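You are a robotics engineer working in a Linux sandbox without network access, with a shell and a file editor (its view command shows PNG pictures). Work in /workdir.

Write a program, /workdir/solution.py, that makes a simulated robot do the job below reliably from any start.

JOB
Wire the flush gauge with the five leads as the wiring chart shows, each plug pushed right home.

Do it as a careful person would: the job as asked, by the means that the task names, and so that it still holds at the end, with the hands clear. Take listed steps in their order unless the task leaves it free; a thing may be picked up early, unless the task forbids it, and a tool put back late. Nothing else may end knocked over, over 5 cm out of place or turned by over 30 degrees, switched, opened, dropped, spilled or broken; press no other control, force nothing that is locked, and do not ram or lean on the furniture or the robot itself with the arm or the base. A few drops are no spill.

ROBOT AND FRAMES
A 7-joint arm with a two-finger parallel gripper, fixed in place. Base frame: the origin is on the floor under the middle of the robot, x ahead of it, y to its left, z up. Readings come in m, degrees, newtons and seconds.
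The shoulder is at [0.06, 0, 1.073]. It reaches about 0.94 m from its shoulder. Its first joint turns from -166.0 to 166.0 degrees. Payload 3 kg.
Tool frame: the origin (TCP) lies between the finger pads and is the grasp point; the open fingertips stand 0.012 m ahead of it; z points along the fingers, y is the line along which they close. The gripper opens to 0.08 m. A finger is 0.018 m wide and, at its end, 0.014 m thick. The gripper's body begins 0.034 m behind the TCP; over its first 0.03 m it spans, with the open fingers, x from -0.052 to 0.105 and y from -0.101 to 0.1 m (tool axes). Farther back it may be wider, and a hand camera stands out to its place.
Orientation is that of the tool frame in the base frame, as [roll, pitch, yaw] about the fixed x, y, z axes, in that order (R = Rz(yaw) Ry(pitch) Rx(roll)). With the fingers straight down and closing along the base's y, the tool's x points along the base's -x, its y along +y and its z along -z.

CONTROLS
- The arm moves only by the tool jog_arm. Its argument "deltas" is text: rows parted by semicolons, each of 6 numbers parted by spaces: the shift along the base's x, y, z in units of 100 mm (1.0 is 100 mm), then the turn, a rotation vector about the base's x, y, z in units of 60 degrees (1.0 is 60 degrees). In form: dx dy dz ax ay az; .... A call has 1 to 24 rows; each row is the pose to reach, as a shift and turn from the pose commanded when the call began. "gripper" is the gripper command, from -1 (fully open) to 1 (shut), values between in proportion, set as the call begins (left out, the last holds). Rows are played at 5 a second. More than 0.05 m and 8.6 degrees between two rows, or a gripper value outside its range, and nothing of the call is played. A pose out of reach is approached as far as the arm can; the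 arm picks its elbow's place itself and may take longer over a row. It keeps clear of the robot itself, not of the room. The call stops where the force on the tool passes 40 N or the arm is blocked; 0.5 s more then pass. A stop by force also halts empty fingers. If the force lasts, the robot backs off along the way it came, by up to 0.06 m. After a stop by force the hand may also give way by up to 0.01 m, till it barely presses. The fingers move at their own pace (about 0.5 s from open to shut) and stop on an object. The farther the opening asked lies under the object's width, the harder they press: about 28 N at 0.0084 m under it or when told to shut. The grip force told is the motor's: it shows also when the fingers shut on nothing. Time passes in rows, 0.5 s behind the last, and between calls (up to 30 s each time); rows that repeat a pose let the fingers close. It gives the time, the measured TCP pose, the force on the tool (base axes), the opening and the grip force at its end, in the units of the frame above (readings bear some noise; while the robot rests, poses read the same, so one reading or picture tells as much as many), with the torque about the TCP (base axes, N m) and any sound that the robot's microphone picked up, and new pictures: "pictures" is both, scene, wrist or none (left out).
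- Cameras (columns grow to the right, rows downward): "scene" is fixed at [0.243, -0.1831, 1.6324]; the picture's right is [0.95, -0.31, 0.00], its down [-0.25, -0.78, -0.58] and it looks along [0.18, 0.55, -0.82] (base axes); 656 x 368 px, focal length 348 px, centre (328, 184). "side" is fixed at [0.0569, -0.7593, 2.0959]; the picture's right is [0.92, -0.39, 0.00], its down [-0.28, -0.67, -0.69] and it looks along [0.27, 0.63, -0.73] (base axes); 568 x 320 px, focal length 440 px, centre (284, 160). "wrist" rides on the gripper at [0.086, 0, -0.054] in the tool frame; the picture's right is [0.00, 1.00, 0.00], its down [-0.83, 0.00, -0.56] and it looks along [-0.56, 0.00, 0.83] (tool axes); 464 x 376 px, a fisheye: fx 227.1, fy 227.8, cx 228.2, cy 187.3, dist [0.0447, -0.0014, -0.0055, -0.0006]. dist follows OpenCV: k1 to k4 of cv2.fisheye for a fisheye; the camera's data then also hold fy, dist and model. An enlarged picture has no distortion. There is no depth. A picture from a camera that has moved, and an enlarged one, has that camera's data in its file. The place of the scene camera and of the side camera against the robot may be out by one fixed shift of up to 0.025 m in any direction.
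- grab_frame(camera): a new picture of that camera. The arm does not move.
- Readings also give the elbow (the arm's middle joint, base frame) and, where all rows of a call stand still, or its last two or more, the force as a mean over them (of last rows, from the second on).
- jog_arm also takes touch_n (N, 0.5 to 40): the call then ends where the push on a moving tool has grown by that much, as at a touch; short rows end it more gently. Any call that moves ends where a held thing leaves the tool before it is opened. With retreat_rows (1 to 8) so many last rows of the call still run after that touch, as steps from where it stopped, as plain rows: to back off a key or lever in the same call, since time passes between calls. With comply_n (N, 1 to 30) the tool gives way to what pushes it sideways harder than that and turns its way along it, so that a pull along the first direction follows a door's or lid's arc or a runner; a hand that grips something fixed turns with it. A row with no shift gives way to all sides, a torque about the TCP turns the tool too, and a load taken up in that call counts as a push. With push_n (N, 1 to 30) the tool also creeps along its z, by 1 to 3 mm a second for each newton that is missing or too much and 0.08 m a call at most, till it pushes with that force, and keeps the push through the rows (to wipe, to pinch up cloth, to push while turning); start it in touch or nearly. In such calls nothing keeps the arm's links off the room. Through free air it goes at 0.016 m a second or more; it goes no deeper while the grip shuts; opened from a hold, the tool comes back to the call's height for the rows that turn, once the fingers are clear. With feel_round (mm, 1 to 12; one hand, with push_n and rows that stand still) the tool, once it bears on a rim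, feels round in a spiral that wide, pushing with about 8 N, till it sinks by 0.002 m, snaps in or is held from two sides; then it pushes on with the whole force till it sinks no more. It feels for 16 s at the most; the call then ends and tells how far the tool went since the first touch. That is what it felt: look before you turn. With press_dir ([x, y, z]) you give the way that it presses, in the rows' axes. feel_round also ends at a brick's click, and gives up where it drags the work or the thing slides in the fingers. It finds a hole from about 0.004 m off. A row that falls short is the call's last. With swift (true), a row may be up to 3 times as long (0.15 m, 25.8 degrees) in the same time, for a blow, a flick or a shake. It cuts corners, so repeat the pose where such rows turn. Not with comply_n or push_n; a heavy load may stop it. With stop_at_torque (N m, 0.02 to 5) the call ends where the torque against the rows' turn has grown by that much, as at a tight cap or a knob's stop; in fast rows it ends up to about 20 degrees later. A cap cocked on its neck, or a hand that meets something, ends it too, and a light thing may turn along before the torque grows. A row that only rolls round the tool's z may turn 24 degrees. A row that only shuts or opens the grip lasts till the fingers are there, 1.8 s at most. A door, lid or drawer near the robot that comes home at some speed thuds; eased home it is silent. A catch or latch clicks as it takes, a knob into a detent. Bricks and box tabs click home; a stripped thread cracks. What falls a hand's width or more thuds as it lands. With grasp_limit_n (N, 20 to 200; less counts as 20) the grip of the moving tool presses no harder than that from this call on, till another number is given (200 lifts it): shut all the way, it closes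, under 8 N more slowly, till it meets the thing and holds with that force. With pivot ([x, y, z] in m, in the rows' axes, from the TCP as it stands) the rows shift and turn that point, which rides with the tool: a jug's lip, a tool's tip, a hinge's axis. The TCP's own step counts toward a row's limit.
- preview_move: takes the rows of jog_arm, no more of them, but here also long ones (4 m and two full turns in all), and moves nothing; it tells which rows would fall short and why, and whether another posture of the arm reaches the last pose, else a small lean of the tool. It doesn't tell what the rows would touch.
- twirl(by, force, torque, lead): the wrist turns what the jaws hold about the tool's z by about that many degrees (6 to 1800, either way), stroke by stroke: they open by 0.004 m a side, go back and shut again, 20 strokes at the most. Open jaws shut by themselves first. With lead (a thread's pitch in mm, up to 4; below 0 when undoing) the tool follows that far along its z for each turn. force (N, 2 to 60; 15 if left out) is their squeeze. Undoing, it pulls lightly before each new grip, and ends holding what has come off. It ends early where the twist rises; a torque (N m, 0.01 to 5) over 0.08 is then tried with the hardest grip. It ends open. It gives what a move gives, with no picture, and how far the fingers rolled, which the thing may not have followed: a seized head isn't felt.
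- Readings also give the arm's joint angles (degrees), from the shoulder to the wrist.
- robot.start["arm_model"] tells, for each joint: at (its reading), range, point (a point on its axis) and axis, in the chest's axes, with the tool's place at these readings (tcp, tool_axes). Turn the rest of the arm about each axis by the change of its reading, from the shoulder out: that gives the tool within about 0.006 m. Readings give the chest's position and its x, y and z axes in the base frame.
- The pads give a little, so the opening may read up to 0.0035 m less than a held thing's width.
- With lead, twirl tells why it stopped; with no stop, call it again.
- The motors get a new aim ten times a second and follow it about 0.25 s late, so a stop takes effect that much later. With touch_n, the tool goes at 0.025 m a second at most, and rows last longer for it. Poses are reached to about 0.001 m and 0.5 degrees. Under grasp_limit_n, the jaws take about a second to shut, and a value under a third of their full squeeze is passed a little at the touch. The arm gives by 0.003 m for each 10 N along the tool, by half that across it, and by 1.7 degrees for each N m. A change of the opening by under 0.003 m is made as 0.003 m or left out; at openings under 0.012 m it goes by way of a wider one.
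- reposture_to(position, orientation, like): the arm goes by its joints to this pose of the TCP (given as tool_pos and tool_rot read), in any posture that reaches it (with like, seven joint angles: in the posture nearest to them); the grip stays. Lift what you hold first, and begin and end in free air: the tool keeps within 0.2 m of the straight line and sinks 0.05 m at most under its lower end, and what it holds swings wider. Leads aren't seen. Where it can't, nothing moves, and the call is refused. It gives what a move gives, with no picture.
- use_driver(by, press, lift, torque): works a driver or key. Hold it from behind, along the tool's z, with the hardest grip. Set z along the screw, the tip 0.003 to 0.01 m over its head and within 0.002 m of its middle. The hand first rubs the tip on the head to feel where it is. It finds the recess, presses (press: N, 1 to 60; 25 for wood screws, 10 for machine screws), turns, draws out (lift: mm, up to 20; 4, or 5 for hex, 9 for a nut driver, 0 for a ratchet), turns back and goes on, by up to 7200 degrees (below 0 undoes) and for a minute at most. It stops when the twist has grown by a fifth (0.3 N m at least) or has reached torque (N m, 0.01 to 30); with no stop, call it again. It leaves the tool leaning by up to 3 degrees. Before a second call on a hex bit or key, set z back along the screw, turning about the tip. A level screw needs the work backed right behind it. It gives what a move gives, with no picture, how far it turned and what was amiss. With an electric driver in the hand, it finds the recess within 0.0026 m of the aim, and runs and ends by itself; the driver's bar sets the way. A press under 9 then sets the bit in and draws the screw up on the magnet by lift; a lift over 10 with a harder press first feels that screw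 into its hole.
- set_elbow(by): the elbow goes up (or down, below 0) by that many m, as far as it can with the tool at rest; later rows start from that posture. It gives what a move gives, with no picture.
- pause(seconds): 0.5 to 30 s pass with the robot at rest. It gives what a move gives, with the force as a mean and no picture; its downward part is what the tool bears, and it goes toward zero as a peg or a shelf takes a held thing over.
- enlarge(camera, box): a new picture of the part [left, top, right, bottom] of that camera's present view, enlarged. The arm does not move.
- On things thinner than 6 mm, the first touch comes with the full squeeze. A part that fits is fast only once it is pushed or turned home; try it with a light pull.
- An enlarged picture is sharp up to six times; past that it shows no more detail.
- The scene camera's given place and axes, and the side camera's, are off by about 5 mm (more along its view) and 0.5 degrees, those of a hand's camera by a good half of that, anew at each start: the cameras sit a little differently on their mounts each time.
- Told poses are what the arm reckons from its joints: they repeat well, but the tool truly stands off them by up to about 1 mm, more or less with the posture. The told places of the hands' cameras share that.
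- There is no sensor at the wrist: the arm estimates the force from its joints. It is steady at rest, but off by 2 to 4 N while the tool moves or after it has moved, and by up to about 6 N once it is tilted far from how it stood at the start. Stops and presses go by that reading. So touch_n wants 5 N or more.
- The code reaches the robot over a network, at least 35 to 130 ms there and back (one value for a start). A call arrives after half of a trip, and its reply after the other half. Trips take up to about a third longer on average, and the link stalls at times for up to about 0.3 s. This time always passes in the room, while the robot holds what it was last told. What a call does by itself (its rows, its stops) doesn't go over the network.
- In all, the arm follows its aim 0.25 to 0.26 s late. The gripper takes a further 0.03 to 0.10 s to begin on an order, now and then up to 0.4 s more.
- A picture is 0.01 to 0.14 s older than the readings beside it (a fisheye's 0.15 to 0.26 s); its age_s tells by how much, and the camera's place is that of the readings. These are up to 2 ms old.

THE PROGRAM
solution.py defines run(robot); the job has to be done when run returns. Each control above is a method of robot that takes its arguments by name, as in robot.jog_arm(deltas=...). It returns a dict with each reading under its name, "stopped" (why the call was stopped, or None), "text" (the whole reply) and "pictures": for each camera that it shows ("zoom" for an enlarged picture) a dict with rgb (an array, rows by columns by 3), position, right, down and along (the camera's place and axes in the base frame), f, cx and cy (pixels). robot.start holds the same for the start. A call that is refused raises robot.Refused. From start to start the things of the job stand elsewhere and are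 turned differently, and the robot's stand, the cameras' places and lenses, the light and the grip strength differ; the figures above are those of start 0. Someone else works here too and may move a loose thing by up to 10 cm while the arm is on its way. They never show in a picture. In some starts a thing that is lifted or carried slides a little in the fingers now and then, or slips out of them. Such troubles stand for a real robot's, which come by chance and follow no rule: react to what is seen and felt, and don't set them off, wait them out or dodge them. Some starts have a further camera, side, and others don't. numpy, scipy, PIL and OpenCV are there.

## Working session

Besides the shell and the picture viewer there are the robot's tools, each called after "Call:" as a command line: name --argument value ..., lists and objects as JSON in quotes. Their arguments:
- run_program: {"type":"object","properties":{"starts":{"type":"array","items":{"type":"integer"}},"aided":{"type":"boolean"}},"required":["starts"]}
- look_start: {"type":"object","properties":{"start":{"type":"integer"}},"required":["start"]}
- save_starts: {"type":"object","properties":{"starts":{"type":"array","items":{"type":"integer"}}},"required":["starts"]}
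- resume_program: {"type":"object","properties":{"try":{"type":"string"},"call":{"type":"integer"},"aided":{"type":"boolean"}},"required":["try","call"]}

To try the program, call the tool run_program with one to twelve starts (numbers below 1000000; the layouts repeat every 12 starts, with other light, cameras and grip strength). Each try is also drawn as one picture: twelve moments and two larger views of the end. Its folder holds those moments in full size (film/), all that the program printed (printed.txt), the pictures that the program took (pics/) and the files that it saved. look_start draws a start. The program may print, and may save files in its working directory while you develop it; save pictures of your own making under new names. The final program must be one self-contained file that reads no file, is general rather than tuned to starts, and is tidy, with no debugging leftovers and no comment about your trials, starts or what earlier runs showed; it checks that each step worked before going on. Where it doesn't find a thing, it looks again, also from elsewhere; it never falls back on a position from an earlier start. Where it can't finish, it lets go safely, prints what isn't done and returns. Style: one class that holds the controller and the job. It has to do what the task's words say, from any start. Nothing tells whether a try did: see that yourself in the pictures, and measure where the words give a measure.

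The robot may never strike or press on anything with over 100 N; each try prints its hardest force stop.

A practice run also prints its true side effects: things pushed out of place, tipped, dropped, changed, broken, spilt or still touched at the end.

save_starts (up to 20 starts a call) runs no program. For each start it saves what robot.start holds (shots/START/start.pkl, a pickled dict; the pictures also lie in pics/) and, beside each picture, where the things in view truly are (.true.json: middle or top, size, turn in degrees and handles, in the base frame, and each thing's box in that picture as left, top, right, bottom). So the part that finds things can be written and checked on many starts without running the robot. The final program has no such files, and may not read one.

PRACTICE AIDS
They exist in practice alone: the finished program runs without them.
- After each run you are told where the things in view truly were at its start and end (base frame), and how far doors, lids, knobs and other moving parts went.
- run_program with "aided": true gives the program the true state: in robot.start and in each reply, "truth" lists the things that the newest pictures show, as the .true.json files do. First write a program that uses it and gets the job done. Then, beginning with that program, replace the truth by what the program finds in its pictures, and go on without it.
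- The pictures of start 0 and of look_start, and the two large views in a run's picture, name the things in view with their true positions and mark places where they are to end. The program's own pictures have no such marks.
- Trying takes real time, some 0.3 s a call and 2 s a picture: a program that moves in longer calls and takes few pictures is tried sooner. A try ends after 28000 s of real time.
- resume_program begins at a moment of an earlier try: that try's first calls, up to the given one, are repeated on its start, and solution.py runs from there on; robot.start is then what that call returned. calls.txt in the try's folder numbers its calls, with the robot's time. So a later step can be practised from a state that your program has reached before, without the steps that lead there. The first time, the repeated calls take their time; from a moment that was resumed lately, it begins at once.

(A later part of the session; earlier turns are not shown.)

Call:
run_program --starts '[4,7,16,19]' --aided true

```text
start 4: the program ran to its end; ended at 382 s after 163 calls; force stops 0; side effects: none; picture: runs/028_start4/film.png
truly, at the start (base frame, m): red lead middle [0.338, 0.403, 0.743]; red plug middle [0.291, 0.695, 0.747], turned 10.0 degrees; red plug middle [0.384, 0.111, 0.747], turned -174.0 degrees; yellow lead middle [0.444, 0.424, 0.743]; yellow plug middle [0.398, 0.716, 0.747], turned 10.0 degrees; yellow plug middle [0.5, 0.133, 0.747], turned -173.0 degrees; green lead middle [0.356, 0.143, 0.743]; green plug middle [0.385, 0.438, 0.747], turned -4.0 degrees; green plug middle [0.337, -0.152, 0.747], turned 175.0 degrees; blue lead middle [0.4, 0.285, 0.743]; blue plug middle [0.403, 0.58, 0.747], turned -1.0 degrees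; blue plug middle [0.396, -0.011, 0.747], turned 179.0 degrees; black lead middle [0.483, 0.354, 0.743]; black plug middle [0.514, 0.645, 0.746], turned -3.0 degrees; black plug middle [0.443, 0.063, 0.746], turned 173.0 degrees
truly, at the end (base frame, m): red lead middle [0.336, 0.403, 0.743]; red plug middle [0.291, 0.695, 0.748], turned 10.0 degrees; red plug middle [0.377, 0.11, 0.748], turned -171.0 degrees; yellow lead middle [0.442, 0.424, 0.743]; yellow plug middle [0.398, 0.716, 0.748], turned 10.0 degrees; yellow plug middle [0.499, 0.133, 0.748], turned -167.0 degrees; green lead middle [0.355, 0.143, 0.743]; green plug middle [0.385, 0.438, 0.748], turned -4.0 degrees; green plug middle [0.337, -0.152, 0.748], turned 175.0 degrees; blue lead middle [0.4, 0.285, 0.743]; blue plug middle [0.404, 0.58, 0.748], turned -1.0 degrees; blue plug middle [0.395, -0.011, 0.748], turned 179.0 degrees; black lead middle [0.41, 0.048, 0.745]; black plug middle [0.397, -0.234, 0.746], turned 166.0 degrees; black plug middle [0.52, 0.21, 0.749], turned -105.0 degrees; wiring chart middle [0.864, 0.33, 0.946], turned -90.0 degrees
Trying again: CAP
Stopped: done
Not done: the red lead has 0 of its 2 plugs in.
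Not done: the yellow lead has 0 of its 2 plugs in.
Not done: the green lead has 0 of its 2 plugs in.
Not done: the blue lead has 0 of its 2 plugs in.
Not done: the black lead has 1 of its 2 plugs in.

start 7: the program ran to its end; ended at 402 s after 167 calls; force stops 0; side effects: none; picture: runs/028_start7/film.png
truly, at the start (base frame, m): red lead middle [0.26, 0.288, 0.743]; red plug middle [0.253, 0.584, 0.747], turned 1.0 degrees; red plug middle [0.267, -0.008, 0.747], turned -179.0 degrees; yellow lead middle [0.399, 0.308, 0.743]; yellow plug middle [0.357, 0.601, 0.747], turned 8.0 degrees; yellow plug middle [0.443, 0.016, 0.747], turned -172.0 degrees; green lead middle [0.341, 0.219, 0.743]; green plug middle [0.385, 0.511, 0.748], turned -9.0 degrees; green plug middle [0.303, -0.075, 0.747], turned 173.0 degrees; blue lead middle [0.46, 0.111, 0.743]; blue plug middle [0.438, 0.406, 0.747], turned 4.0 degrees; blue plug middle [0.483, -0.184, 0.747], turned -176.0 degrees; black lead middle [0.499, 0.21, 0.743]; black plug middle [0.474, 0.504, 0.746], turned 5.0 degrees; black plug middle [0.523, -0.085, 0.746], turned -175.0 degrees
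truly, at the end (base frame, m): red lead middle [0.26, 0.288, 0.743]; red plug middle [0.253, 0.584, 0.747], turned 1.0 degrees; red plug middle [0.267, -0.008, 0.747], turned -179.0 degrees; yellow lead middle [0.399, 0.308, 0.743]; yellow plug middle [0.357, 0.601, 0.748], turned 8.0 degrees; yellow plug middle [0.443, 0.016, 0.748], turned -172.0 degrees; green lead middle [0.338, 0.219, 0.743]; green plug middle [0.384, 0.511, 0.748], turned -11.0 degrees; green plug middle [0.301, -0.074, 0.748], turned 178.0 degrees; blue lead middle [0.46, 0.111, 0.743]; blue plug middle [0.438, 0.406, 0.747], turned 3.0 degrees; blue plug middle [0.482, -0.184, 0.748], turned -176.0 degrees; black lead middle [0.353, 0.008, 0.744]; black plug middle [0.517, 0.172, 0.749], turned -92.0 degrees; black plug middle [0.339, -0.27, 0.746], turned -178.0 degrees; wiring chart middle [0.851, 0.269, 0.946], turned -92.0 degrees
Trying again: CAP
Stopped: done
Not done: the red lead has 0 of its 2 plugs in.
Not done: the yellow lead has 0 of its 2 plugs in.
Not done: the green lead has 0 of its 2 plugs in.
Not done: the blue lead has 0 of its 2 plugs in.
Not done: the black lead has 1 of its 2 plugs in.

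start 16: the program ran to its end; ended at 381 s after 161 calls; force stops 0; side effects: none; picture: runs/028_start16/film.png
truly, at the start (base frame, m): red lead middle [0.338, 0.403, 0.743]; red plug middle [0.291, 0.695, 0.747], turned 10.0 degrees; red plug middle [0.384, 0.111, 0.747], turned -174.0 degrees; yellow lead middle [0.444, 0.424, 0.743]; yellow plug middle [0.398, 0.716, 0.747], turned 10.0 degrees; yellow plug middle [0.5, 0.133, 0.747], turned -173.0 degrees; green lead middle [0.356, 0.143, 0.743]; green plug middle [0.385, 0.438, 0.747], turned -4.0 degrees; green plug middle [0.337, -0.152, 0.747], turned 175.0 degrees; blue lead middle [0.4, 0.285, 0.743]; blue plug middle [0.403, 0.58, 0.747], turned -1.0 degrees; blue plug middle [0.396, -0.011, 0.747], turned 179.0 degrees; black lead middle [0.483, 0.354, 0.743]; black plug middle [0.514, 0.645, 0.746], turned -3.0 degrees; black plug middle [0.443, 0.063, 0.746], turned 173.0 degrees
truly, at the end (base frame, m): red lead middle [0.337, 0.403, 0.743]; red plug middle [0.291, 0.695, 0.748], turned 10.0 degrees; red plug middle [0.381, 0.111, 0.748], turned -170.0 degrees; yellow lead middle [0.442, 0.424, 0.743]; yellow plug middle [0.398, 0.716, 0.748], turned 10.0 degrees; yellow plug middle [0.499, 0.134, 0.748], turned -169.0 degrees; green lead middle [0.356, 0.143, 0.743]; green plug middle [0.385, 0.438, 0.748], turned -4.0 degrees; green plug middle [0.337, -0.152, 0.748], turned 175.0 degrees; blue lead middle [0.4, 0.285, 0.743]; blue plug middle [0.404, 0.58, 0.748], turned -1.0 degrees; blue plug middle [0.395, -0.011, 0.748], turned 179.0 degrees; black lead middle [0.412, 0.06, 0.745]; black plug middle [0.425, -0.223, 0.746], turned 178.0 degrees; black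 plug middle [0.522, 0.219, 0.749], turned -103.0 degrees; wiring chart middle [0.864, 0.33, 0.946], turned -90.0 degrees
Trying again: CAP
Stopped: done
Not done: the red lead has 0 of its 2 plugs in.
Not done: the yellow lead has 0 of its 2 plugs in.
Not done: the green lead has 0 of its 2 plugs in.
Not done: the blue lead has 0 of its 2 plugs in.
Not done: the black lead has 1 of its 2 plugs in.

start 19: the program ran to its end; ended at 371 s after 161 calls; force stops 0; side effects: none; picture: runs/028_start19/film.png
truly, at the start (base frame, m): red lead middle [0.26, 0.288, 0.743]; red plug middle [0.253, 0.583, 0.747], turned 1.0 degrees; red plug middle [0.267, -0.008, 0.747], turned -179.0 degrees; yellow lead middle [0.399, 0.308, 0.743]; yellow plug middle [0.357, 0.601, 0.747], turned 8.0 degrees; yellow plug middle [0.443, 0.015, 0.747], turned -172.0 degrees; green lead middle [0.341, 0.219, 0.743]; green plug middle [0.385, 0.511, 0.748], turned -9.0 degrees; green plug middle [0.302, -0.075, 0.747], turned 173.0 degrees; blue lead middle [0.46, 0.111, 0.743]; blue plug middle [0.439, 0.406, 0.747], turned 4.0 degrees; blue plug middle [0.483, -0.184, 0.747], turned -176.0 degrees; black lead middle [0.499, 0.209, 0.743]; black plug middle [0.474, 0.504, 0.746], turned 5.0 degrees; black plug middle [0.523, -0.085, 0.746], turned -175.0 degrees; wiring chart middle [0.851, 0.268, 0.946], turned -92.0 degrees
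truly, at the end (base frame, m): red lead middle [0.26, 0.288, 0.743]; red plug middle [0.253, 0.583, 0.747], turned 1.0 degrees; red plug middle [0.267, -0.008, 0.747], turned -179.0 degrees; yellow lead middle [0.399, 0.308, 0.743]; yellow plug middle [0.357, 0.601, 0.748], turned 8.0 degrees; yellow plug middle [0.443, 0.015, 0.748], turned -172.0 degrees; green lead middle [0.337, 0.219, 0.743]; green plug middle [0.381, 0.512, 0.748], turned -11.0 degrees; green plug middle [0.3, -0.074, 0.748], turned -180.0 degrees; blue lead middle [0.46, 0.111, 0.743]; blue plug middle [0.438, 0.406, 0.747], turned 4.0 degrees; blue plug middle [0.482, -0.184, 0.748], turned -176.0 degrees; black lead middle [0.353, -0.002, 0.744]; black plug middle [0.512, 0.149, 0.75], turned -103.0 degrees; black plug middle [0.358, -0.277, 0.746], turned -172.0 degrees; wiring chart middle [0.851, 0.268, 0.946], turned -92.0 degrees
Trying again: CAP
Stopped: done
Not done: the red lead has 0 of its 2 plugs in.
Not done: the yellow lead has 0 of its 2 plugs in.
Not done: the green lead has 0 of its 2 plugs in.
Not done: the blue lead has 0 of its 2 plugs in.
Not done: the black lead has 1 of its 2 plugs in.
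```

```bash
cd /workdir; cat src/30_bench.py src/40_plan.py
```

```text
    # ------------------------------------------------------------------ the leads

    def map_grid(self):
        """The map's cells as points, at the height of a plug's middle."""
        half = (np.array(MAP_SHAPE) - 1) * MAP_STEP / 2
        return plane_grid(self.place(*(MAP_CORNER - half), ROUND[2]), -self.frame[1], -self.frame[0], *half[::-1], MAP_STEP)

    def hidden(self, view, grid):
        """Which points of a grid show the gauge, a plug that is in or a finger in a view."""
        points = grid[1::3, 1::3]
        in_tool = [(place - view.tool_position) @ view.tool_axes for place in (view.origin, points)]
        met = (rays_meet(self.in_gauge(view.origin), self.in_gauge(points), self.fixed_boxes(), 0.003)
               | rays_meet(*in_tool, finger_boxes(view.opening, view.opening), 0.002))
        return cv2.resize(met.astype(np.uint8), grid.shape[1::-1], interpolation=cv2.INTER_NEAREST) > 0

    def map_leads(self, view, grid):
        """A mask for each lead on a piece of the map, and the mask of what was seen."""
        rgb = rectify(view, grid)
        seen = ~np.isnan(rgb[..., 0]) & ~self.hidden(view, grid)
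        depth = self.in_gauge(grid[:, :1])[..., 0]
        on_bench = seen & (depth > 0.007 - BENCH_DEPTH)
        rgb[~on_bench] = np.median(rgb[on_bench][::7], 0) if on_bench.any() else 0.0
        shares = likenesses(rgb, cv2.medianBlur(rgb.astype(np.uint8), 61))
        masks = {colour: (share > 0.38) & on_bench for colour, share in shares.items()}
        glaring = ndimage.binary_fill_holes(morph(shares['black'] > 0.3, cv2.MORPH_CLOSE, 3)) & (shares['black'] > 0.12)
        masks['black'] |= morph(glaring & morph(masks['black'], cv2.MORPH_CLOSE, 23), cv2.MORPH_OPEN, 9) & on_bench
        shaded = distances(np.any([masks[colour] for colour in CHROMA], 0)) < 0.0065
        labels, count = ndimage.label(masks['black'], np.ones((3, 3)))
        masks['black'] &= (np.bincount(labels[~shaded & (depth < 0.0)], minlength=count + 1) > 40)[labels]
        return masks, seen

    def find_plugs(self, masks, grid):
        """The loose plugs on a piece of the map, each with a score."""
        anything = morph(np.any(list(masks.values()), 0), cv2.MORPH_CLOSE, 3)
        for colour, mask in masks.items():
            bridged = morph(mask, cv2.MORPH_CLOSE, 3) | morph(mask, cv2.MORPH_CLOSE, 9) & anything
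            for blob in blobs(morph(bridged, cv2.MORPH_OPEN, 11), 130)[:4]:
                score, cell, angle = max(match_plug(bridged, blob, shape) for shape in shapes_of(colour))
                if score > 0.55:
                    yield changed(new_plug(colour, grid[cell], self.facing + angle), score=score)

    def gap(self, left):
        """How far the plug of a socket is seen to stand out from home; NaN if it is not seen there."""
        plug = self.plugged[left]
        guess = changed(plug, middle=plug.middle - 0.004 * self.frame[0])
        seen = fit_plug(guess, self.zoom(guess.middle, 0.04), along=8.0, left=3.0, turn=12.0)
        plain = seen.score > 0.45 and askew(seen.heading, self.facing) < 5.0
        return (plug.middle - seen.middle) @ self.frame[0] if plain else np.nan

    def scan(self, offset):
        """Maps the cords and the loose plugs from above. While in doubt it also inspects the plugs that are in."""
        grid, inspecting = self.map_grid(), self.in_doubt
        lefts = self.in_gauge(grid[0])[:, 1]
        stations = (np.array([0.41, 0.14, -0.13, -0.4]) + offset)[::1 if self.in_gauge(self.position)[1] > 0.0 else -1]
        nearest = np.full(MAP_SHAPE, np.inf)
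        self.cords, self.in_doubt = {colour: np.zeros(MAP_SHAPE, bool) for colour in self.wiring}, False
        found, gaps = [], {}
        for station in stations:
            position = self.place(-0.11, station, 0.29)
            outward = (position - self.shoulder) * (1.0, 1.0, 0.0)
            pose = position - unit(outward) * max(np.linalg.norm(outward) - 0.72, 0.0), self.facing, -12.0, 0.0
            if not (station != stations[0] and self.move(pose, 0.045) or self.fly(pose)):
                self.in_doubt |= inspecting
                continue
            self.settle(0.8)
            if inspecting:
                gaps |= {left: self.gap(left) for left in self.plugged if stations[abs(stations - left).argmin()] == station}
            view = self.zoom(self.place(-0.165, station, 0.0), 0.23)
            piece = np.s_[:, slice(*np.nonzero(abs(lefts - station) < 0.3)[0][[0, -1]])]
            masks, seen = self.map_leads(view, grid[piece])
            distance = np.where(seen, abs(lefts[piece[1]] - self.in_gauge(view.origin)[1]), np.inf)
            for colour, mask in masks.items():
                np.copyto(self.cords[colour][piece], mask, where=distance < nearest[piece])
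            nearest[piece] = np.minimum(nearest[piece], distance)
            found += [(plug.score - np.linalg.norm((plug.middle - view.origin)[:2]), plug)
                      for plug in self.find_plugs(masks, grid[piece])]
        usual = min(np.nanmedian([0.0, *gaps.values()]), 0.001)
        self.suspects |= {left: np.nan_to_num(gap) for left, gap in gaps.items() if not gap < usual + 0.0013}
        self.loose = []
        for _, plug in sorted(found, key=lambda entry: -entry[0]):
            apart = [np.linalg.norm(other.middle - plug.middle) for other in self.loose if other.colour == plug.colour]
            if len(apart) < len(self.free_sockets(plug.colour)) and min(apart, default=1.0) > 0.02:
                self.loose.append(plug)

    def side_view(self, plug):
        """A picture of a loose plug from its side; None if the hand cannot get there."""
        heights, poses = self.heights(), []
        for turn, lean in itertools.product((90.0, -90.0, 65.0, -65.0, 115.0, -115.0), (14.0, 0.0)):
            heading = self.unwound(plug.middle, plug.heading + turn)[0]
            pose = plug.middle - 0.045 * ahead(heading) + 0.09 * UP, heading, lean, 0.0
            if self.strain(pose) < 0.9 and self.fits(raised(pose, -0.015), 0.08, heights):
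                poses.append((self.strain(pose) ** 2 + abs(abs(turn) - 90.0) / 50.0 + (14.0 - lean) / 40.0
                              + 0.001 * abs(heading - self.facing), pose))
        if not poses or not self.approach(min(poses, key=FIRST)[1], 0.0):
            return None
        self.settle()
        return self.zoom(plug.middle, 0.045)

    def rested(self, plug, view):
        """A plug moved along the line of sight until it rests on the bench."""
        ray = plug.middle - view.origin
        return changed(plug, middle=plug.middle + ray / ray[2] * (self.origin[2] + plug.shape[2] - plug.middle[2]))

    def sight(self, plug, side):
        """A plug as it lies now, from a view from behind it and one from its side. Cords may lift either of its ends."""
        self.settle()
        behind = self.zoom(plug.middle, 0.04)
        level = [fit_plug(self.rested(changed(plug, shape=shape), behind), behind, along=8.0, left=7.0, turn=10.0)
                 for shape in shapes_of(plug.colour)]
        both = []
        for seen in level if side else ():
            seen = fit_plug(fit_plug(seen, side, along=10.0, up=8.0, pitch=20.0), behind, left=3.0, turn=6.0)
            seen = fit_plug(seen, side, along=2.0, up=2.0, pitch=5.0)
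            again = fit_plug(seen, behind, left=1.0, up=2.0, turn=2.0)
            middle = (seen.middle + again.middle) / 2
            resting = self.origin[2] + seen.shape[2] + seen.shape[0] * np.radians(abs(seen.pitch))
            if middle[2] < resting + 0.0018:
                middle[2] = resting
            both.append(changed(again, middle=middle, score=min(again.score, seen.score)))
        return max([seen for seen in both if seen.score > 0.5] or level, key=lambda seen: seen.score)
    # ------------------------------------------------------------------ planning

    def free_sockets(self, colour):
        return [left for left in self.wiring[colour] if left not in self.plugged]

    def footprint(self, plug, before, behind, margin):
        """The cells under a plug's body, made longer at its ends and wider."""
        length, width, _ = plug.shape
        corners = [(along, side * (width + margin), 0.0) for along, side in (
            (length + before, 1), (length + before, -1), (-length - behind, -1), (-length - behind, 1))]
        rows, columns = cells(self.in_gauge(plug.middle + corners @ plug_axes(plug.heading, 0.0).T))
        return cv2.fillConvexPoly(np.zeros(MAP_SHAPE, np.uint8), np.c_[columns, rows].astype(np.int32), 1) > 0

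    def heights(self, plugs=()):
        """The map of how high the hand has to stay to clear the gauge, the plugs that are in and some loose plugs."""
        heights = np.full(MAP_SHAPE, -1.0, np.float32)
        for plug in plugs:
            heights[self.footprint(plug, 0.002, RELIEF, 0.002)] = 0.021
        for low, high in np.array(self.fixed_boxes()):
            rows, columns = cells(np.array([high + 0.002, low - 0.002]))
            patch = heights[rows[0]:rows[1] + 1, columns[0]:columns[1] + 1]
            patch[:] = np.maximum(patch, high[2] + 0.003)
        return heights

    def other_leads(self, colour):
        return morph(np.any([mask for other, mask in self.cords.items() if other != colour], 0), cv2.MORPH_OPEN, 2)

    def surroundings(self, plug):
        """What is around a plug: the heights of other things, how far cords and their arches are, and whether it is covered."""
        others = self.other_leads(plug.colour)
        own = morph(self.cords[plug.colour] & ~self.footprint(plug, 0.005, 0.04, 0.005), cv2.MORPH_OPEN, 2)
        top = self.footprint(plug, -0.003, -0.003, -0.003) | self.footprint(plug, PIN, RELIEF + 0.005, 0.002 - plug.shape[1])
        arches = np.zeros(MAP_SHAPE, bool)
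        for colour in {seated.colour for seated in self.plugged.values()} - {plug.colour}:
            arches[:ARCH_ROWS] |= self.cords[colour][:ARCH_ROWS]
        return SimpleNamespace(heights=self.heights([other for other in self.loose if other is not plug]),
                               cords=distances(others | own), arches=distances(arches),
                               covered=(others & top).sum() > 10 and len(self.free_sockets(plug.colour)) == 2)

    def hand(self, pose, opening):
        """Points on the hand at a pose, in the gauge's frame."""
        return self.in_gauge(pose[0]) + hand_points(round(opening, 3)) @ (self.frame @ attitude(*pose[1:])).T

    def fits(self, pose, opening, heights):
        points = self.hand(pose, opening)
        return bool((points[:, 2] > heights[cells(points)]).all())

    def room(self, grasp, cords):
        """How far the fingertips of a grasp stay from cords."""
        points = self.hand(grasp.pose, grasp.opening)
        return cords[cells(points[points[:, 2] < points[:, 2].min() + 0.005])].min()

    def grasp_at(self, point, heading, lean, width, skew, tips):
        """A grasp on something of a width that lies askew to the hand, with the fingertips so high over the bench."""
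        height = tips + 0.012 * np.cos(np.radians(lean)) + 0.009 * abs(np.sin(np.radians(lean)))
        position, angle = np.r_[point[:2], self.origin[2] + height], np.radians(skew)
        opening = (width + 0.005) / np.cos(angle) + 0.018 * np.tan(angle) + max(0.013 - width, 0.004)
        return SimpleNamespace(pose=(position, self.unwound(position, heading)[0], lean, 0.0), width=width, opening=opening)

    def body_grasp(self, plug, around, lean, back):
        """The cost of a grasp on a plug's body, some way back from its middle, and that grasp; None if it cannot be made."""
        where = plug.middle - back * ahead(plug.heading), plug.heading, lean, 2.0 * plug.shape[1], 0.0
        grasp = self.grasp_at(*where, 0.002)
        strain = self.strain(grasp.pose)
        if strain > 1.0 or not self.fits(grasp.pose, grasp.opening, around.heights):
            return None
        room = self.room(grasp, around.cords)
        cost = 0.6 * strain ** 2 + 50.0 * max(0.006 - room, 0.0) + 0.025 * max(lean - 14.0, 0.0) + 3.5 * around.covered
        camera = self.in_gauge(grasp.pose[0] + attitude(*grasp.pose[1:]) @ CAMERA_PLACE)
        cost += 2.0 * (lean > 14.0 and around.arches[cells(camera)] < 0.035)
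        if room > 0.0015:
            return cost, grasp
        return cost + 0.5 + abs(lean) / 40.0, self.grasp_at(*where, CORD_WIDTH + 0.001)

    def lined_up(self, plug, pose, left, gap, roll):
        """The pose in which a hand that took a plug at a pose holds it square to a socket, with a gap to the face."""
        held = (plug.middle - pose[0]) @ attitude(*pose[1:]) * (1.0, 0.0, 1.0)
        angles = self.facing, pose[2] - plug.pitch, roll
        return self.place(-gap - plug.shape[0], left, SOCKET_HEIGHT) - attitude(*angles) @ held, *angles

    def plug_grasps(self, plug, around, left):
        """The grasps with which a loose plug can go into a socket, with their costs."""
        for lean, back in itertools.product((14.0, 7.0, 21.0, 28.0, 0.0), (0.003, 0.007, 0.0, 0.012)):
            found = self.body_grasp(plug, around, lean, back)
            if not found:
                continue
            cost, grasp = found
            homes = [self.lined_up(plug, grasp.pose, left, 0.0, roll)
                     for roll in ((0.0, 6.0, 12.0, -6.0, -12.0) if plug.shape == ROUND else (0.0,))]
            for extra, home in sorted(((self.strain(home) ** 2 + 0.01 * abs(home[3]), home) for home in homes), key=FIRST):
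                if extra < 0.9 and self.fits(home, grasp.opening, around.heights):
                    extra += 0.004 * abs(lean - 12.0) + 15.0 * abs(back - 0.003)
                    yield cost + extra, changed(grasp, socket=left, roll=home[3])
                    break

    def cord_grasps(self, colour):
        """The grasps on a lead's cord, with their costs. Before the gauge the fingers stand off centre."""
        heights, others, grid = self.heights(self.loose), distances(self.other_leads(colour)), self.map_grid()
        headings = self.facing + np.arange(0.0, 360.0, 15.0)
        places, angles = centre_line(self.cords[colour])
        for k in np.unique(places // 8, axis=0, return_index=True)[1]:
            point, course = grid[tuple(places[k])], self.facing + angles[k]
            aside = max(self.in_gauge(point)[0] + 0.024, 0.0)
            for heading, lean in itertools.product(headings[askew(headings, course) < 40.0], (0.0, -18.0, 18.0)):
                grasp = self.grasp_at(point - aside * self.frame[0], heading, lean, CORD_WIDTH, askew(heading, course), 0.0)
                grasp = changed(grasp, opening=grasp.opening + 2.0 * aside)
                if aside < 0.025 and self.fits(grasp.pose, grasp.opening, heights) and self.strain(grasp.pose) < 1.0:
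                    yield (0.6 * self.strain(grasp.pose) ** 2 + (askew(heading, course) / 55.0) ** 2 + 0.01 * abs(lean)
                           + 20.0 * aside + 3.0 / (1.0 + (self.room(grasp, others) / 0.003) ** 2)), grasp

    def crowding(self, colour, middles, headings):
        """A cost for each place where a plug might be laid, for being near other leads, the gauge or an edge."""
        others = distances(self.other_leads(colour))
        clear = np.min([others[cells(self.in_gauge(middles + along * ahead(headings)))] for along in (-0.03, 0.0, 0.03)], 0)
        depths, lefts, _ = self.in_gauge(middles).T
        radii = np.linalg.norm((middles - self.shoulder)[:, :2], axis=1)
        return (1.5 * np.exp(-clear / 0.02) + 25.0 * (abs(depths + 0.19) - 0.06).clip(0.0)
                + 40.0 * (abs(lefts) - 0.55).clip(0.0) + 12.0 * (abs(radii - 0.55) - 0.19).clip(0.0))

    def lay_line(self, plug):
        """The poses through which a hanging lead is laid along the bench, so that its far plug comes to lie as given.

        The hand heads along the line as far as the wrist turns, which lays a flat plug on its face.
        """
        over = np.r_[plug.middle[:2], self.origin[2]] - 0.03 * ahead(plug.heading)
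        heading = max(self.facing + wrap(plug.heading + 180.0 - self.facing), bearing(over - self.shoulder) - 100.0)
        return [(over + HANG_BACK * ahead(heading) - along * ahead(plug.heading) + (HANG + rise) * UP, heading, 14.0, 0.0)
                for along, rise in ((0.0, LIFT - HANG), (0.0, 0.02), (0.015, -0.015), (0.1, -0.04), (0.37, -0.315))]

    def ease(self, plug, lefts):
        """The cost of taking a plug to one of some sockets, should it come to lie a little nearer the gauge than given."""
        around = SimpleNamespace(heights=self.heights(), cords=np.ones(MAP_SHAPE), arches=np.ones(MAP_SHAPE), covered=False)
        plug = changed(plug, middle=plug.middle + 0.03 * self.frame[0])
        return min([3.0] + [cost for left in lefts for cost, _ in self.plug_grasps(plug, around, left)])

    def landing(self, colour, left):
        """The cost of the best place for a lead's far plug while the other goes into a socket, and the plug in that place."""
        middles = self.map_grid()[250:400:10, ::10].reshape(-1, 3)
        depths, sideways, _ = (self.in_gauge(middles) - (-0.12, left, 0.0)).T
        headings = self.facing + np.copysign(90.0, sideways)
        other, = set(self.wiring[colour]) - {left}
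        costs = (self.crowding(colour, middles, headings) + 30.0 * (np.hypot(depths, sideways) - 0.45).clip(0.0)
                 + 20.0 * (0.4 - abs(sideways)).clip(0.0) ** 2 + 0.5 * (sideways * (other - left) < 0.0)
                 + 0.7 * (colour == 'black') * (sideways > 0.0))
        for middle in self.landings[colour]:
            costs += 0.5 * (np.linalg.norm(middles - middle, axis=1) < 0.06)
        options = []
        for k in np.argsort(costs):
            plug = new_plug(colour, middles[k], headings[k])
            if self.strain(self.lay_line(plug)[0]) < 0.75:
                options.append((costs[k] + self.ease(plug, [other]), plug))
                if len(options) > 60 or min(options, key=FIRST)[0] < costs[k] + 0.3:
                    break
        return min(options, key=FIRST)

    def out_of_reach(self, colour, places, spare):
        """A cost for each place to which a lead that has a plug in does not reach with some length to spare."""
        return sum(30.0 * (np.linalg.norm(places - self.place(-0.12, left, 0.0), axis=1) + spare - 0.45).clip(0.0)
                   for left in self.wiring[colour] if left in self.plugged)

    def drag_goal(self, plug, pose):
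        """The pose to which a cord is drawn from a pose, so that the plug that trails it ends where it can be taken."""
        level = np.r_[pose[0][:2], plug.middle[2]]
        goals = plane_grid(level, *self.frame[:2], 0.24, 0.12, 0.02).reshape(-1, 3)
        length, middles = np.linalg.norm(plug.middle - level), plug.middle
        for share in np.linspace(0.0, 1.0, 25):
            places = level + share * (goals - level)
            middles = places + length * unit(middles - places)
        stiffness = np.clip(1.1 - length / 0.22, 0.0, 1.0)
        straight = np.copysign(length, (plug.middle - level) @ ahead(pose[1])) * ahead(pose[1])
        middles = goals + length * unit(stiffness * straight + (1.0 - stiffness) * (middles - goals))
        headings, ways = bearing(middles - goals), np.linalg.norm(goals - level, axis=1)
        costs = (self.crowding(plug.colour, middles, headings) + self.out_of_reach(plug.colour, goals, length)
                 + 8.0 * abs(ways - 0.14) ** 2 + 40.0 * (abs(self.in_gauge(goals)[:, 0] + 0.2) - 0.08).clip(0.0)
                 + 2.0 * (np.linalg.norm(middles - plug.middle, axis=1) < 0.04)
                 + 2.0 * ((goals - level) @ unit(plug.middle - level) > 0.2 * ways))
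        options = [(np.inf, pose)]
        for k in np.argsort(costs):
            goal = pose[0] + goals[k] - level, pose[1], 0.0, 0.0
            if self.strain(goal) < 0.9 and len(options) < 30:
                trailed = new_plug(plug.colour, middles[k], headings[k])
                options.append((costs[k] + self.ease(trailed, self.free_sockets(plug.colour)), goal))
        return min(options, key=FIRST)[1]

    def cord_options(self, colour, left):
        """The steps that move a lead by its cord: a drag from just behind a plug, else a fetch for a socket."""
        tries = len(self.tried[colour])
        for cost, grasp in self.cord_grasps(colour):
            far, plug = min([(0.25, None)] + [(np.linalg.norm(plug.middle - grasp.pose[0]), plug)
                                              for plug in self.loose if plug.colour == colour], key=FIRST)
            if plug:
                hemmed = min(self.strain((self.place(-0.25, *self.in_gauge(grasp.pose[0])[1:]), grasp.pose[1], 0.0, 0.0)), 1.0)
                yield cost + 4.0 * abs(far - 0.08) + 0.7 * hemmed + 0.15 * tries, self.drag, plug, grasp
            if left is not None:
                yield cost + 3.0 * far + 1.5, self.fetch, new_plug(colour, *grasp.pose[:2]), changed(grasp, socket=left)

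    def options(self, colour):
        """The steps that can come next for a lead: cost, method, plug and grasp.

        A lead that is begun is finished first. Of the others, those come first that have to be moved by their cords, then
        the one with flat plugs, then those nearest the gauge, which the plugs that are in would hem in.
        """
        free = self.free_sockets(colour)
        plugs = [(plug, self.surroundings(plug)) for plug in self.loose if plug.colour == colour]
        direct = [(cost, self.connect, plug, grasp) for (plug, around), left in itertools.product(plugs, free)
                  for cost, grasp in self.plug_grasps(plug, around, left)]
        awkward = min([np.inf] + [option[0] for option in direct]) > 2.0 or len(self.tried[colour]) > 1
        if len(free) < 2:
            options = direct + [(-3.0 if left in self.suspects else 2.5, self.replug, self.plugged[left], self.plugged[left].grasp)
                                for left in self.wiring[colour] if left in self.plugged and (free or left in self.suspects)]
            if free and awkward:
                options += [(1.5 + cost, *option) for cost, *option in self.cord_options(colour, None)]
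            return options
        landings = {left: self.landing(colour, left)[0] for left in free}
        rank = 10.0 + 8.0 * np.median(np.r_[0.2, np.nonzero(self.cords[colour])[0] * MAP_STEP]) - 3.0 * (colour == 'black')
        options = [(rank + cost + 0.7 * landings[grasp.socket], *option, grasp) for cost, *option, grasp in direct]
        if awkward:
            rank = rank + 2.0 + 0.7 * min(landings.values()) if direct else 5.0
            options += [(rank + cost, *option) for cost, *option in self.cord_options(colour, min(landings, key=landings.get))]
        return options

    def choice(self):
        """The best step to come next: method, plug and grasp. A grasp that failed before is put off."""
        options = []
        for colour in sorted(self.wiring, key=lambda colour: len(self.free_sockets(colour))):
            if len(self.free_sockets(colour)) == 2 and min([np.inf] + [option[0] for option in options]) < 4.0:
                break
            for cost, step, plug, grasp in self.options(colour):
                near = [np.linalg.norm(position - grasp.pose[0]) < 0.02 for position in self.tried[colour]]
                options.append((cost + 0.2 * len(near) + 0.7 * sum(near), step, plug, grasp))
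        return min(options, key=FIRST)[1:] if options else None

    def resting_pose(self, colour):
        """A pose near by at which what is held can be laid down clear of other things, within its cord's reach."""
        level = self.grasp_at(self.position, self.heading, 14.0, self.width, 0.0, 0.002).pose[0]
        places = plane_grid(level, *self.frame[:2], 0.25, 0.25, 0.01).reshape(-1, 3)
        costs = (self.crowding(colour, places, self.heading) + self.out_of_reach(colour, places, 0.05)
                 + 2.0 * np.linalg.norm(places - level, axis=1))
        heights = self.heights()
        for place in places[np.argsort(costs)[:600]]:
            pose = place, self.heading, self.lean, 0.0
            if self.strain(pose) < 0.9 and self.fits(pose, self.width + 0.025, heights):
                return self.grasp_at(place, self.heading, self.lean, self.width, 0.0, 0.002).pose[0], *pose[1:]
        raise RuntimeError('there is no place for the %s lead' % colour)
```

```bash
cd /workdir; for s in 4 7 16 19; do echo == $s; grep -h "^X\|sight" runs/028_start$s/log.txt | cut -c1-330; done
```

```text
== 4
#50-52 t88 cpu2.1 sight <black(-111.5,-229.4,6.8) h-97.1 p-0.7 s0.75> from <black(-112.0,-230.0,7.2) h-94.9 p0.0 s0.92> TRUE bla(-111,-227,6) h-97 t90
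X first [ 1.2 -0.8 -9.2] 91 expected [ 2.5 -0.  -9.4]
X {} held [ 1. -1. -9.] l14  T8[-6.9  0.1 -0.4]f T20[ 1.3  0.2 -0.3]f OK 7s
X {'dp': 6} held [ 0. -1. -9.] l20  T8[-7.1  0.4 -1.7]f T20[-0.9  0.5 -1.5]f OK 7s
X {'dp': -6} held [ 0.  0. -9.] l9  T8[-7.3  0.4  0.7] T20[-7.4  0.8  1.4] FEEL[-2.2 -0.1  3.6] l+5 T22[0.6 0.3 0. ] OK 19s
X {'dz': 3} held [ 1.  0. -9.] l14  T8[-8.3  0.1 -0.5] T20[ 0.2  0.  -2.3]f OK 7s
X {'dz': -3} held [ 1. -1. -9.] l16  T8[-8.2  0.5  0.2] T20[-7.8  0.8  1.6] FEEL[1.  0.5 2.9] OK 9s
X {'dp': 10} held [ 0. -1. -9.] l25  T8[-9.3  0.3 -0.2] FEEL[-4.4  0.3 -3. ] l-5 T22[-1.5  0.2 -2.1] l-10 T22[ 1.   0.5 -0.2] OK 24s
X {'dp': -10} held [ 0. -1. -9.] l5  T8[-6.5  0.5 -0.3]f T20[-6.4  0.4 -0.4] FEEL[-3.2  0.8  5. ] l+5 T22[1.1 0.4 1.4]f OK 21s
X {'dp': 6, 'dz': -2.5} held [ 0. -1. -9.] l20  T8[-7.  -0.1  0.2]f T20[-2.8  0.1  0.7] l+5 T22[-3.8  0.2 -0.8] l+10 T22[-4.4 -0.2 -2.5] l+15 T22[-5.1 -0.1 -3.4] l-4 T22[0.2 0.2 1.3] OK 23s
X {'dp': -6, 'dz': 2.5} held [ 1. -1. -8.] l7  T8[-5.7  0.3  0. ]f T20[-2.   0.6  0. ] l+5 T22[ 1.2  0.1 -2.4] OK 12s
X {'dy': 2, 'dx': -2} held [ 0.  0. -8.] l13  T8[-6.   0.6 -0.3]f T20[-5.9  0.5 -0.2] FEEL[ 3.  -2.1  1.3] OK 13s
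X {'dp': 4, 'dy': -1.5} held [ 0. -1. -9.] l19  T8[-8.1  0.6 -1.3] T20[ 0.4  1.3 -1.1]f OK 7s
X {'dp': -4, 'dx': 2} held [ 0. -1. -9.] l12  T8[-8.7  0.1  0.7] FEEL[-0.8  0.2  1.6] OK 7s
== 7
#50-52 t82 cpu2.2 sight <black(-80.0,265.5,6.7) h94.9 p-0.2 s0.79> from <black(-81.0,266.0,7.2) h95.0 p0.0 s0.87> TRUE bla(-81,265,6) h95 t90
X first [ 3.3  0.5 -8.8] 95 expected [ 3.1 -0.  -8.9]
X {} held [ 3.  0. -9.] l9  T8[-9.2  0.1 -0.4] FEEL[0.3 0.9 0.4] OK 11s
X {'dp': 6} held [ 2.  0. -9.] l15  T8[-10.1  -0.   -0.2] FEEL[-1.1  0.6 -1.3] OK 9s
X {'dp': -6} held [  2.   0. -10.] l3  T8[-8.1 -0.1 -0.2] T20[-7.6 -0.3  0.5] FEEL[-2.6  0.4  2.4] l+4 T22[ 0.2  1.  -0.5] OK 18s
X {'dz': 3} held [ 2. -1. -9.] l8  T8[-8.8  0.8 -0.3] FEEL[ 0.1  0.6 -1. ] OK 9s
X {'dz': -3} held [ 2. -1. -9.] l10  T8[-9.2  0.3 -0.7] FEEL[0.  0.8 3. ] OK 10s
X {'dp': 10} held [  2.   0. -10.] l19  T8[-10.1  -0.    0.1] FEEL[-6.3  0.3 -3.8] l-5 T22[-4.7  0.8 -2.2] l-10 T22[ 0.5  0.8 -0.3]f OK 23s
X {'dp': -10} held [ 2.  0. -9.] l-0  T8[-7.1 -0.1 -0.6]f T20[-7.1  0.5 -1.1] FEEL[-3.   0.7  5.7] l+5 T22[-2.7  0.9  3. ] l+10 T22[0.2 0.7 0.1] OK 26s
X {'dp': 6, 'dz': -2.5} held [  3.  -1. -10.] l16  T8[-8.3  0.7 -0.7] T20[-7.8  0.6 -0.5] FEEL[-4.7  1.6  1.3] l+5 T22[-5.8  0.8 -2. ] l+11 T22[-6.4  0.9 -5.4] l+15 T22[-7.3  1.1 -9.1] l-5 T22[1.  0.8 1.1]f OK 32s
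X {'dp': -6, 'dz': 2.5} held [ 0.  0. -9.] l3  T8[-7.3  0.3  0.7] T20[-3.7  0.5  0.5] l+5 T22[-0.4  0.6 -2.1] OK 12s
X {'dy': 2, 'dx': -2} held [ 1. -1. -9.] l9  T8[-6.3 -0.  -0.4]f T20[ 2.3 -0.9 -0.3]f OK 7s
X {'dp': 4, 'dy': -1.5} held [ 1.  0. -9.] l13  T8[-9.6  0.3 -0.7] FEEL[-0.4  2.1 -0.6] OK 9s
X {'dp': -4, 'dx': 2} held [  1.   0. -10.] l6  T8[-10.2   0.8   0.8] FEEL[-4.7  0.2  2.5] l+5 T22[-2.1  0.7 -0.7] OK 16s
== 16
#50-52 t86 cpu2.2 sight <black(-111.7,-229.4,6.9) h-97.5 p-1.0 s0.72> from <black(-111.0,-229.0,7.2) h-94.9 p0.0 s0.91> TRUE bla(-112,-227,6) h-97 t90
X first [  1.1  -0.4 -11. ] 96 expected [ 3.2 -0.  -9.3]
X {} held [  1.  -0. -11.] l9  T8[-6.8  0.2 -0.9]f T20[ 0.4  0.4 -0.6]f OK 7s
X {'dp': 6} held [  1.  -1. -10.] l15  T8[-9.4 -0.  -0.7] FEEL[-0.2  0.2 -1.9] OK 7s
X {'dp': -6} held [  1.  -0. -11.] l4  T8[-6.6 -0.2 -0. ]f T20[-7.1  0.2  2. ] FEEL[-2.1 -0.3  3.3] l+5 T22[ 0.9  0.4 -0.3]f OK 19s
X {'dz': 3} held [  1.  -0. -11.] l9  T8[-8.4  0.2 -0.9] T20[-8.3  0.5 -1. ] FEEL[ 0.9  0.5 -2.9] OK 10s
X {'dz': -3} held [  1.   1. -11.] l10  T8[-8.5  0.4 -0.3] T20[-8.4  0.4 -0.3] FEEL[0.6 0.4 3.7] OK 12s
X {'dp': 10} held [  2.  -0. -11.] l20  T8[-10.3  -0.3  -0.5] FEEL[-5.   0.7 -3.1] l-5 T22[-0.7  0.6 -2.4] OK 21s
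X {'dp': -10} held [  1.  -0. -11.] l1  T8[-6.4  0.1 -0.7]f T20[-6.5  0.2 -1.5] FEEL[-4.2  0.1  4.6] l+5 T22[0.9 0.6 1.4] OK 22s
X {'dp': 6, 'dz': -2.5} held [  1.  -0. -10.] l17  T8[-7.5  0.1 -0.8] T20[-4.8  0.2 -0.4] l-5 T22[0.3 0.5 1.8] OK 11s
X {'dp': -6, 'dz': 2.5} held [  1.  -0. -11.] l5  T8[-6.3  0.3 -0.9]f T20[-2.9  0.8 -0.9] l+5 T22[ 0.7  0.3 -3.4]f OK 11s
X {'dy': 2, 'dx': -2} held [  1.   1. -11.] l11  T8[-6.4 -0.   0. ] T20[ 2.3 -1.1 -0.1]f OK 7s
X {'dp': 4, 'dy': -1.5} held [  1.  -0. -11.] l15  T8[-10.    0.5  -0.6] FEEL[-0.3  2.2 -1. ] OK 9s
X {'dp': -4, 'dx': 2} held [  1.  -0. -11.] l7  T8[-9.8 -0.   0.7] FEEL[-2.   0.6  1.7] l+5 T22[-1.7  0.8 -1. ] l+10 T22[-3.2  0.6 -3.3] l+15 T22[-4.5  0.6 -5.8] FAIL 24s
== 19
#50-52 t76 cpu2.1 sight <black(-81.1,265.5,6.6) h94.8 p-0.0 s0.78> from <black(-81.0,266.0,7.2) h95.0 p0.0 s0.87> TRUE bla(-81,263,6) h95 t90
X first [-1.   0.4 -8.5] 91 expected [ 2.6  0.  -9. ]
X {} held [-1.  0. -8.] l13  T8[-9.9 -0.  -0.1] FEEL[-0.2 -1.   0.6] OK 7s
X {'dp': 6} held [-1.  0. -9.] l19  T8[-10.   -0.6  -1. ] FEEL[-1.3 -1.  -1.6] OK 9s
X {'dp': -6} held [ 0.  0. -8.] l8  T8[-7.9  0.4 -0.1] T20[-7.9  0.3 -0.1] FEEL[-3.4 -1.7  3.4] l+5 T22[ 0.2 -1.2  0.5] OK 19s
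X {'dz': 3} held [-1.  0. -9.] l13  T8[-9.1  0.3 -0.8] FEEL[ 0.2 -0.7 -2.4] OK 8s
X {'dz': -3} held [ 0.  0. -9.] l13  T8[-8.2  0.1 -0.7] T20[-8.2  0.4 -0.9] FEEL[ 0.5 -1.2  3.9] OK 12s
X {'dp': 10} held [-1. -1. -8.] l23  T8[-9.9 -0.3 -0.9] FEEL[-5.8 -1.  -2.7] l-5 T22[-4.7 -1.  -1.8] l-9 T22[ 0.1 -0.8  0.2] OK 23s
X {'dp': -10} held [-1. -1. -8.] l3  T8[-7.2 -0.3 -0. ] T20[-7.1 -0.1 -0. ] FEEL[-5.2 -1.7  4.7] l+5 T22[ 0.2 -1.1  1.5] OK 20s
X {'dp': 6, 'dz': -2.5} held [-1. -1. -8.] l19  T8[-8.1 -0.9 -0.3] T20[-6.8 -1.1 -0.1] l-4 T22[-0.4 -0.8  1.9]f OK 11s
X {'dp': -6, 'dz': 2.5} held [-1. -1. -8.] l6  T8[-7.8  0.5 -0.5] T20[-7.3  0.1  0.5] FEEL[-3.2 -1.3  1.5] l+5 T22[ 0.2 -0.9 -1.5] OK 16s
X {'dy': 2, 'dx': -2} held [-1. -1. -9.] l13  T8[-7.3  0.3 -0.4] T20[-7.2 -0.  -0.6] FEEL[ 1.8 -3.   0.5] OK 12s
X {'dp': 4, 'dy': -1.5} held [-0. -1. -9.] l16  T8[-9.5  0.7 -1.5] FEEL[-0.9  0.3 -1.1] OK 7s
X {'dp': -4, 'dx': 2} held [-1.  0. -9.] l8  T8[-10.3  -0.2   1.3] FEEL[-4.8 -1.3  2.9] l+5 T22[-2.  -1.3 -0.3]f OK 16s
```

```bash
cd /workdir; cat dev_rec.py; cat t_q.py; tail -12 runs/028_start16/log.txt | cut -c1-250; tail -25 runs/028_start16/calls.txt | cut -c1-200
```

```text
import pickle as _pickle, time as _time
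class _Rec:
    """dev only: records every reply"""
    def __init__(s, robot):
        s._r = robot; s.start = robot.start; s.Refused = robot.Refused; s.calls = []
    def __getattr__(s, name):
        f = getattr(s._r, name)
        def call(**kw):
            try: rep = f(**kw)
            except s._r.Refused as e:
                s.calls.append((name, kw, str(e))); _log('   ! REFUSED', name, e); raise
            s.calls.append((name, kw, _pack(rep))); return rep
        return call
    def save(s):
        _pickle.dump((_pack(s.start), s.calls), open('rec.pkl', 'wb'))
def _pack(rep):
    rep = dict(rep)
    rep['pictures'] = {k: {**p, 'rgb': cv2.imencode('.png', p['rgb'])[1].tobytes()} for k, p in (rep.get('pictures') or {}).items()}
    return rep
def _brief(rep):
    extra = [l for l in rep['text'].split('\n') if l.split(':')[0] not in ('clock','tool_pos','tool_rot','wrist_force','torque','gripper_width','gripper_force','joint angles','elbow','chest position','chest axes') and not l.startswith('joints allow')]
    return 't %s %s %s F %s w %s %s q %s %s' % (rep['clock'], rep['tool_pos'], rep['tool_rot'], rep['wrist_force'], rep['gripper_width'], rep['gripper_force'], [int(q) for q in rep['joint angles']], extra)
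np.set_printoptions(precision=4, suppress=True, linewidth=200)
from dv import *; import sys
m=src(); R,w=state(m,sys.argv[1])
for i in range(int(sys.argv[2]),int(sys.argv[3])):
    n,k,r=R.calls[i]
    if isinstance(r,str): print(i,n,r); continue
    if 'tool_pos' not in r: print(i,n); continue
    w.note(r); print(i,n[:5],'t%.0f'%r['clock'],(w.in_gauge(w.position)*1000).round(1),'h%.0f l%.0f r%.0f'%(w.heading,w.lean,w.roll),'F',r['wrist_force'],'w',r['gripper_width'],[int(q) for q in r['joint angles']],r.get('heard') or '',(r['stopped'] or '')[:45],[l[45:150] for l in r['text'].split('\n') if 'reach' in l][:1] or '')
   ! #151 (-19.9,-99.5,55.5) h0 l12 F[0.0, -0.2, 1.3] w0.0181  snap 
   ! #152 (-18.4,-99.2,55.6) h0 l11 F[-1.0, 1.3, 1.1] w0.0181 stopped in row 10: the force on the tool changed by as much as was asked; the commanded pose now lies on the row's line, as far along as the tool got  
#152-153 t367 cpu0.0 push 0.0015
   ! #154 (-19.9,-99.4,53.3) h0 l17 F[-1.2, -0.1, 2.7] w0.0181 stopped in row 10: the force on the tool changed by as much as was asked; the commanded pose now lies on the row's line, as far along as the tool got  
#154-155 t371 cpu0.0 push -0.0001
   ! #156 (-21.2,-99.4,50.8) h0 l22 F[-2.8, -0.7, 2.8] w0.0181 stopped in row 8: the force on the tool changed by as much as was asked; the commanded pose now lies on the row's line, as far along as the tool got  
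#156-157 t374 cpu0.0 push 8.909e-08
#149-157 t374 cpu0.1 insert False at (-21.2,-99.4,50.8) F[-2.8, -0.7, 2.8] w0.0181
X {'dp': -4, 'dx': 2} held [  1.  -0. -11.] l7  T8[-9.8 -0.   0.7] FEEL[-2.   0.6  1.7] l+5 T22[-1.7  0.8 -1. ] l+10 T22[-3.2  0.6 -3.3] l+15 T22[-4.5  0.6 -5.8] FAIL 24s
   ! #157 (-48.8,-99.1,52.1) h0 l22 F[-0.4, 0.3, 0.4] w0.0181  pop 
#56-159 plug_in TROUBLE CAP | at (-47.6,-99.5,54.2) w0.0181
#1-159 work TROUBLE done | at (-47.6,-99.5,54.2) w0.0181
137 323.9 s jog_arm
138 327.9 s jog_arm
139 331.1 s jog_arm
140 333.8 s jog_arm
141 335.0 s jog_arm
142 335.1 s grab_frame
143 336.0 s jog_arm
144 339.8 s jog_arm
145 345.0 s jog_arm
146 347.7 s jog_arm
147 348.7 s jog_arm
148 348.8 s grab_frame
149 349.9 s jog_arm
150 353.4 s jog_arm
151 363.4 s jog_arm
152 364.6 s jog_arm
153 367.2 s jog_arm
154 368.4 s jog_arm
155 370.9 s jog_arm
156 371.9 s jog_arm
157 374.2 s jog_arm
158 377.0 s jog_arm
159 378.1 s jog_arm
160 379.4 s jog_arm
161 381.3 s jog_arm
```

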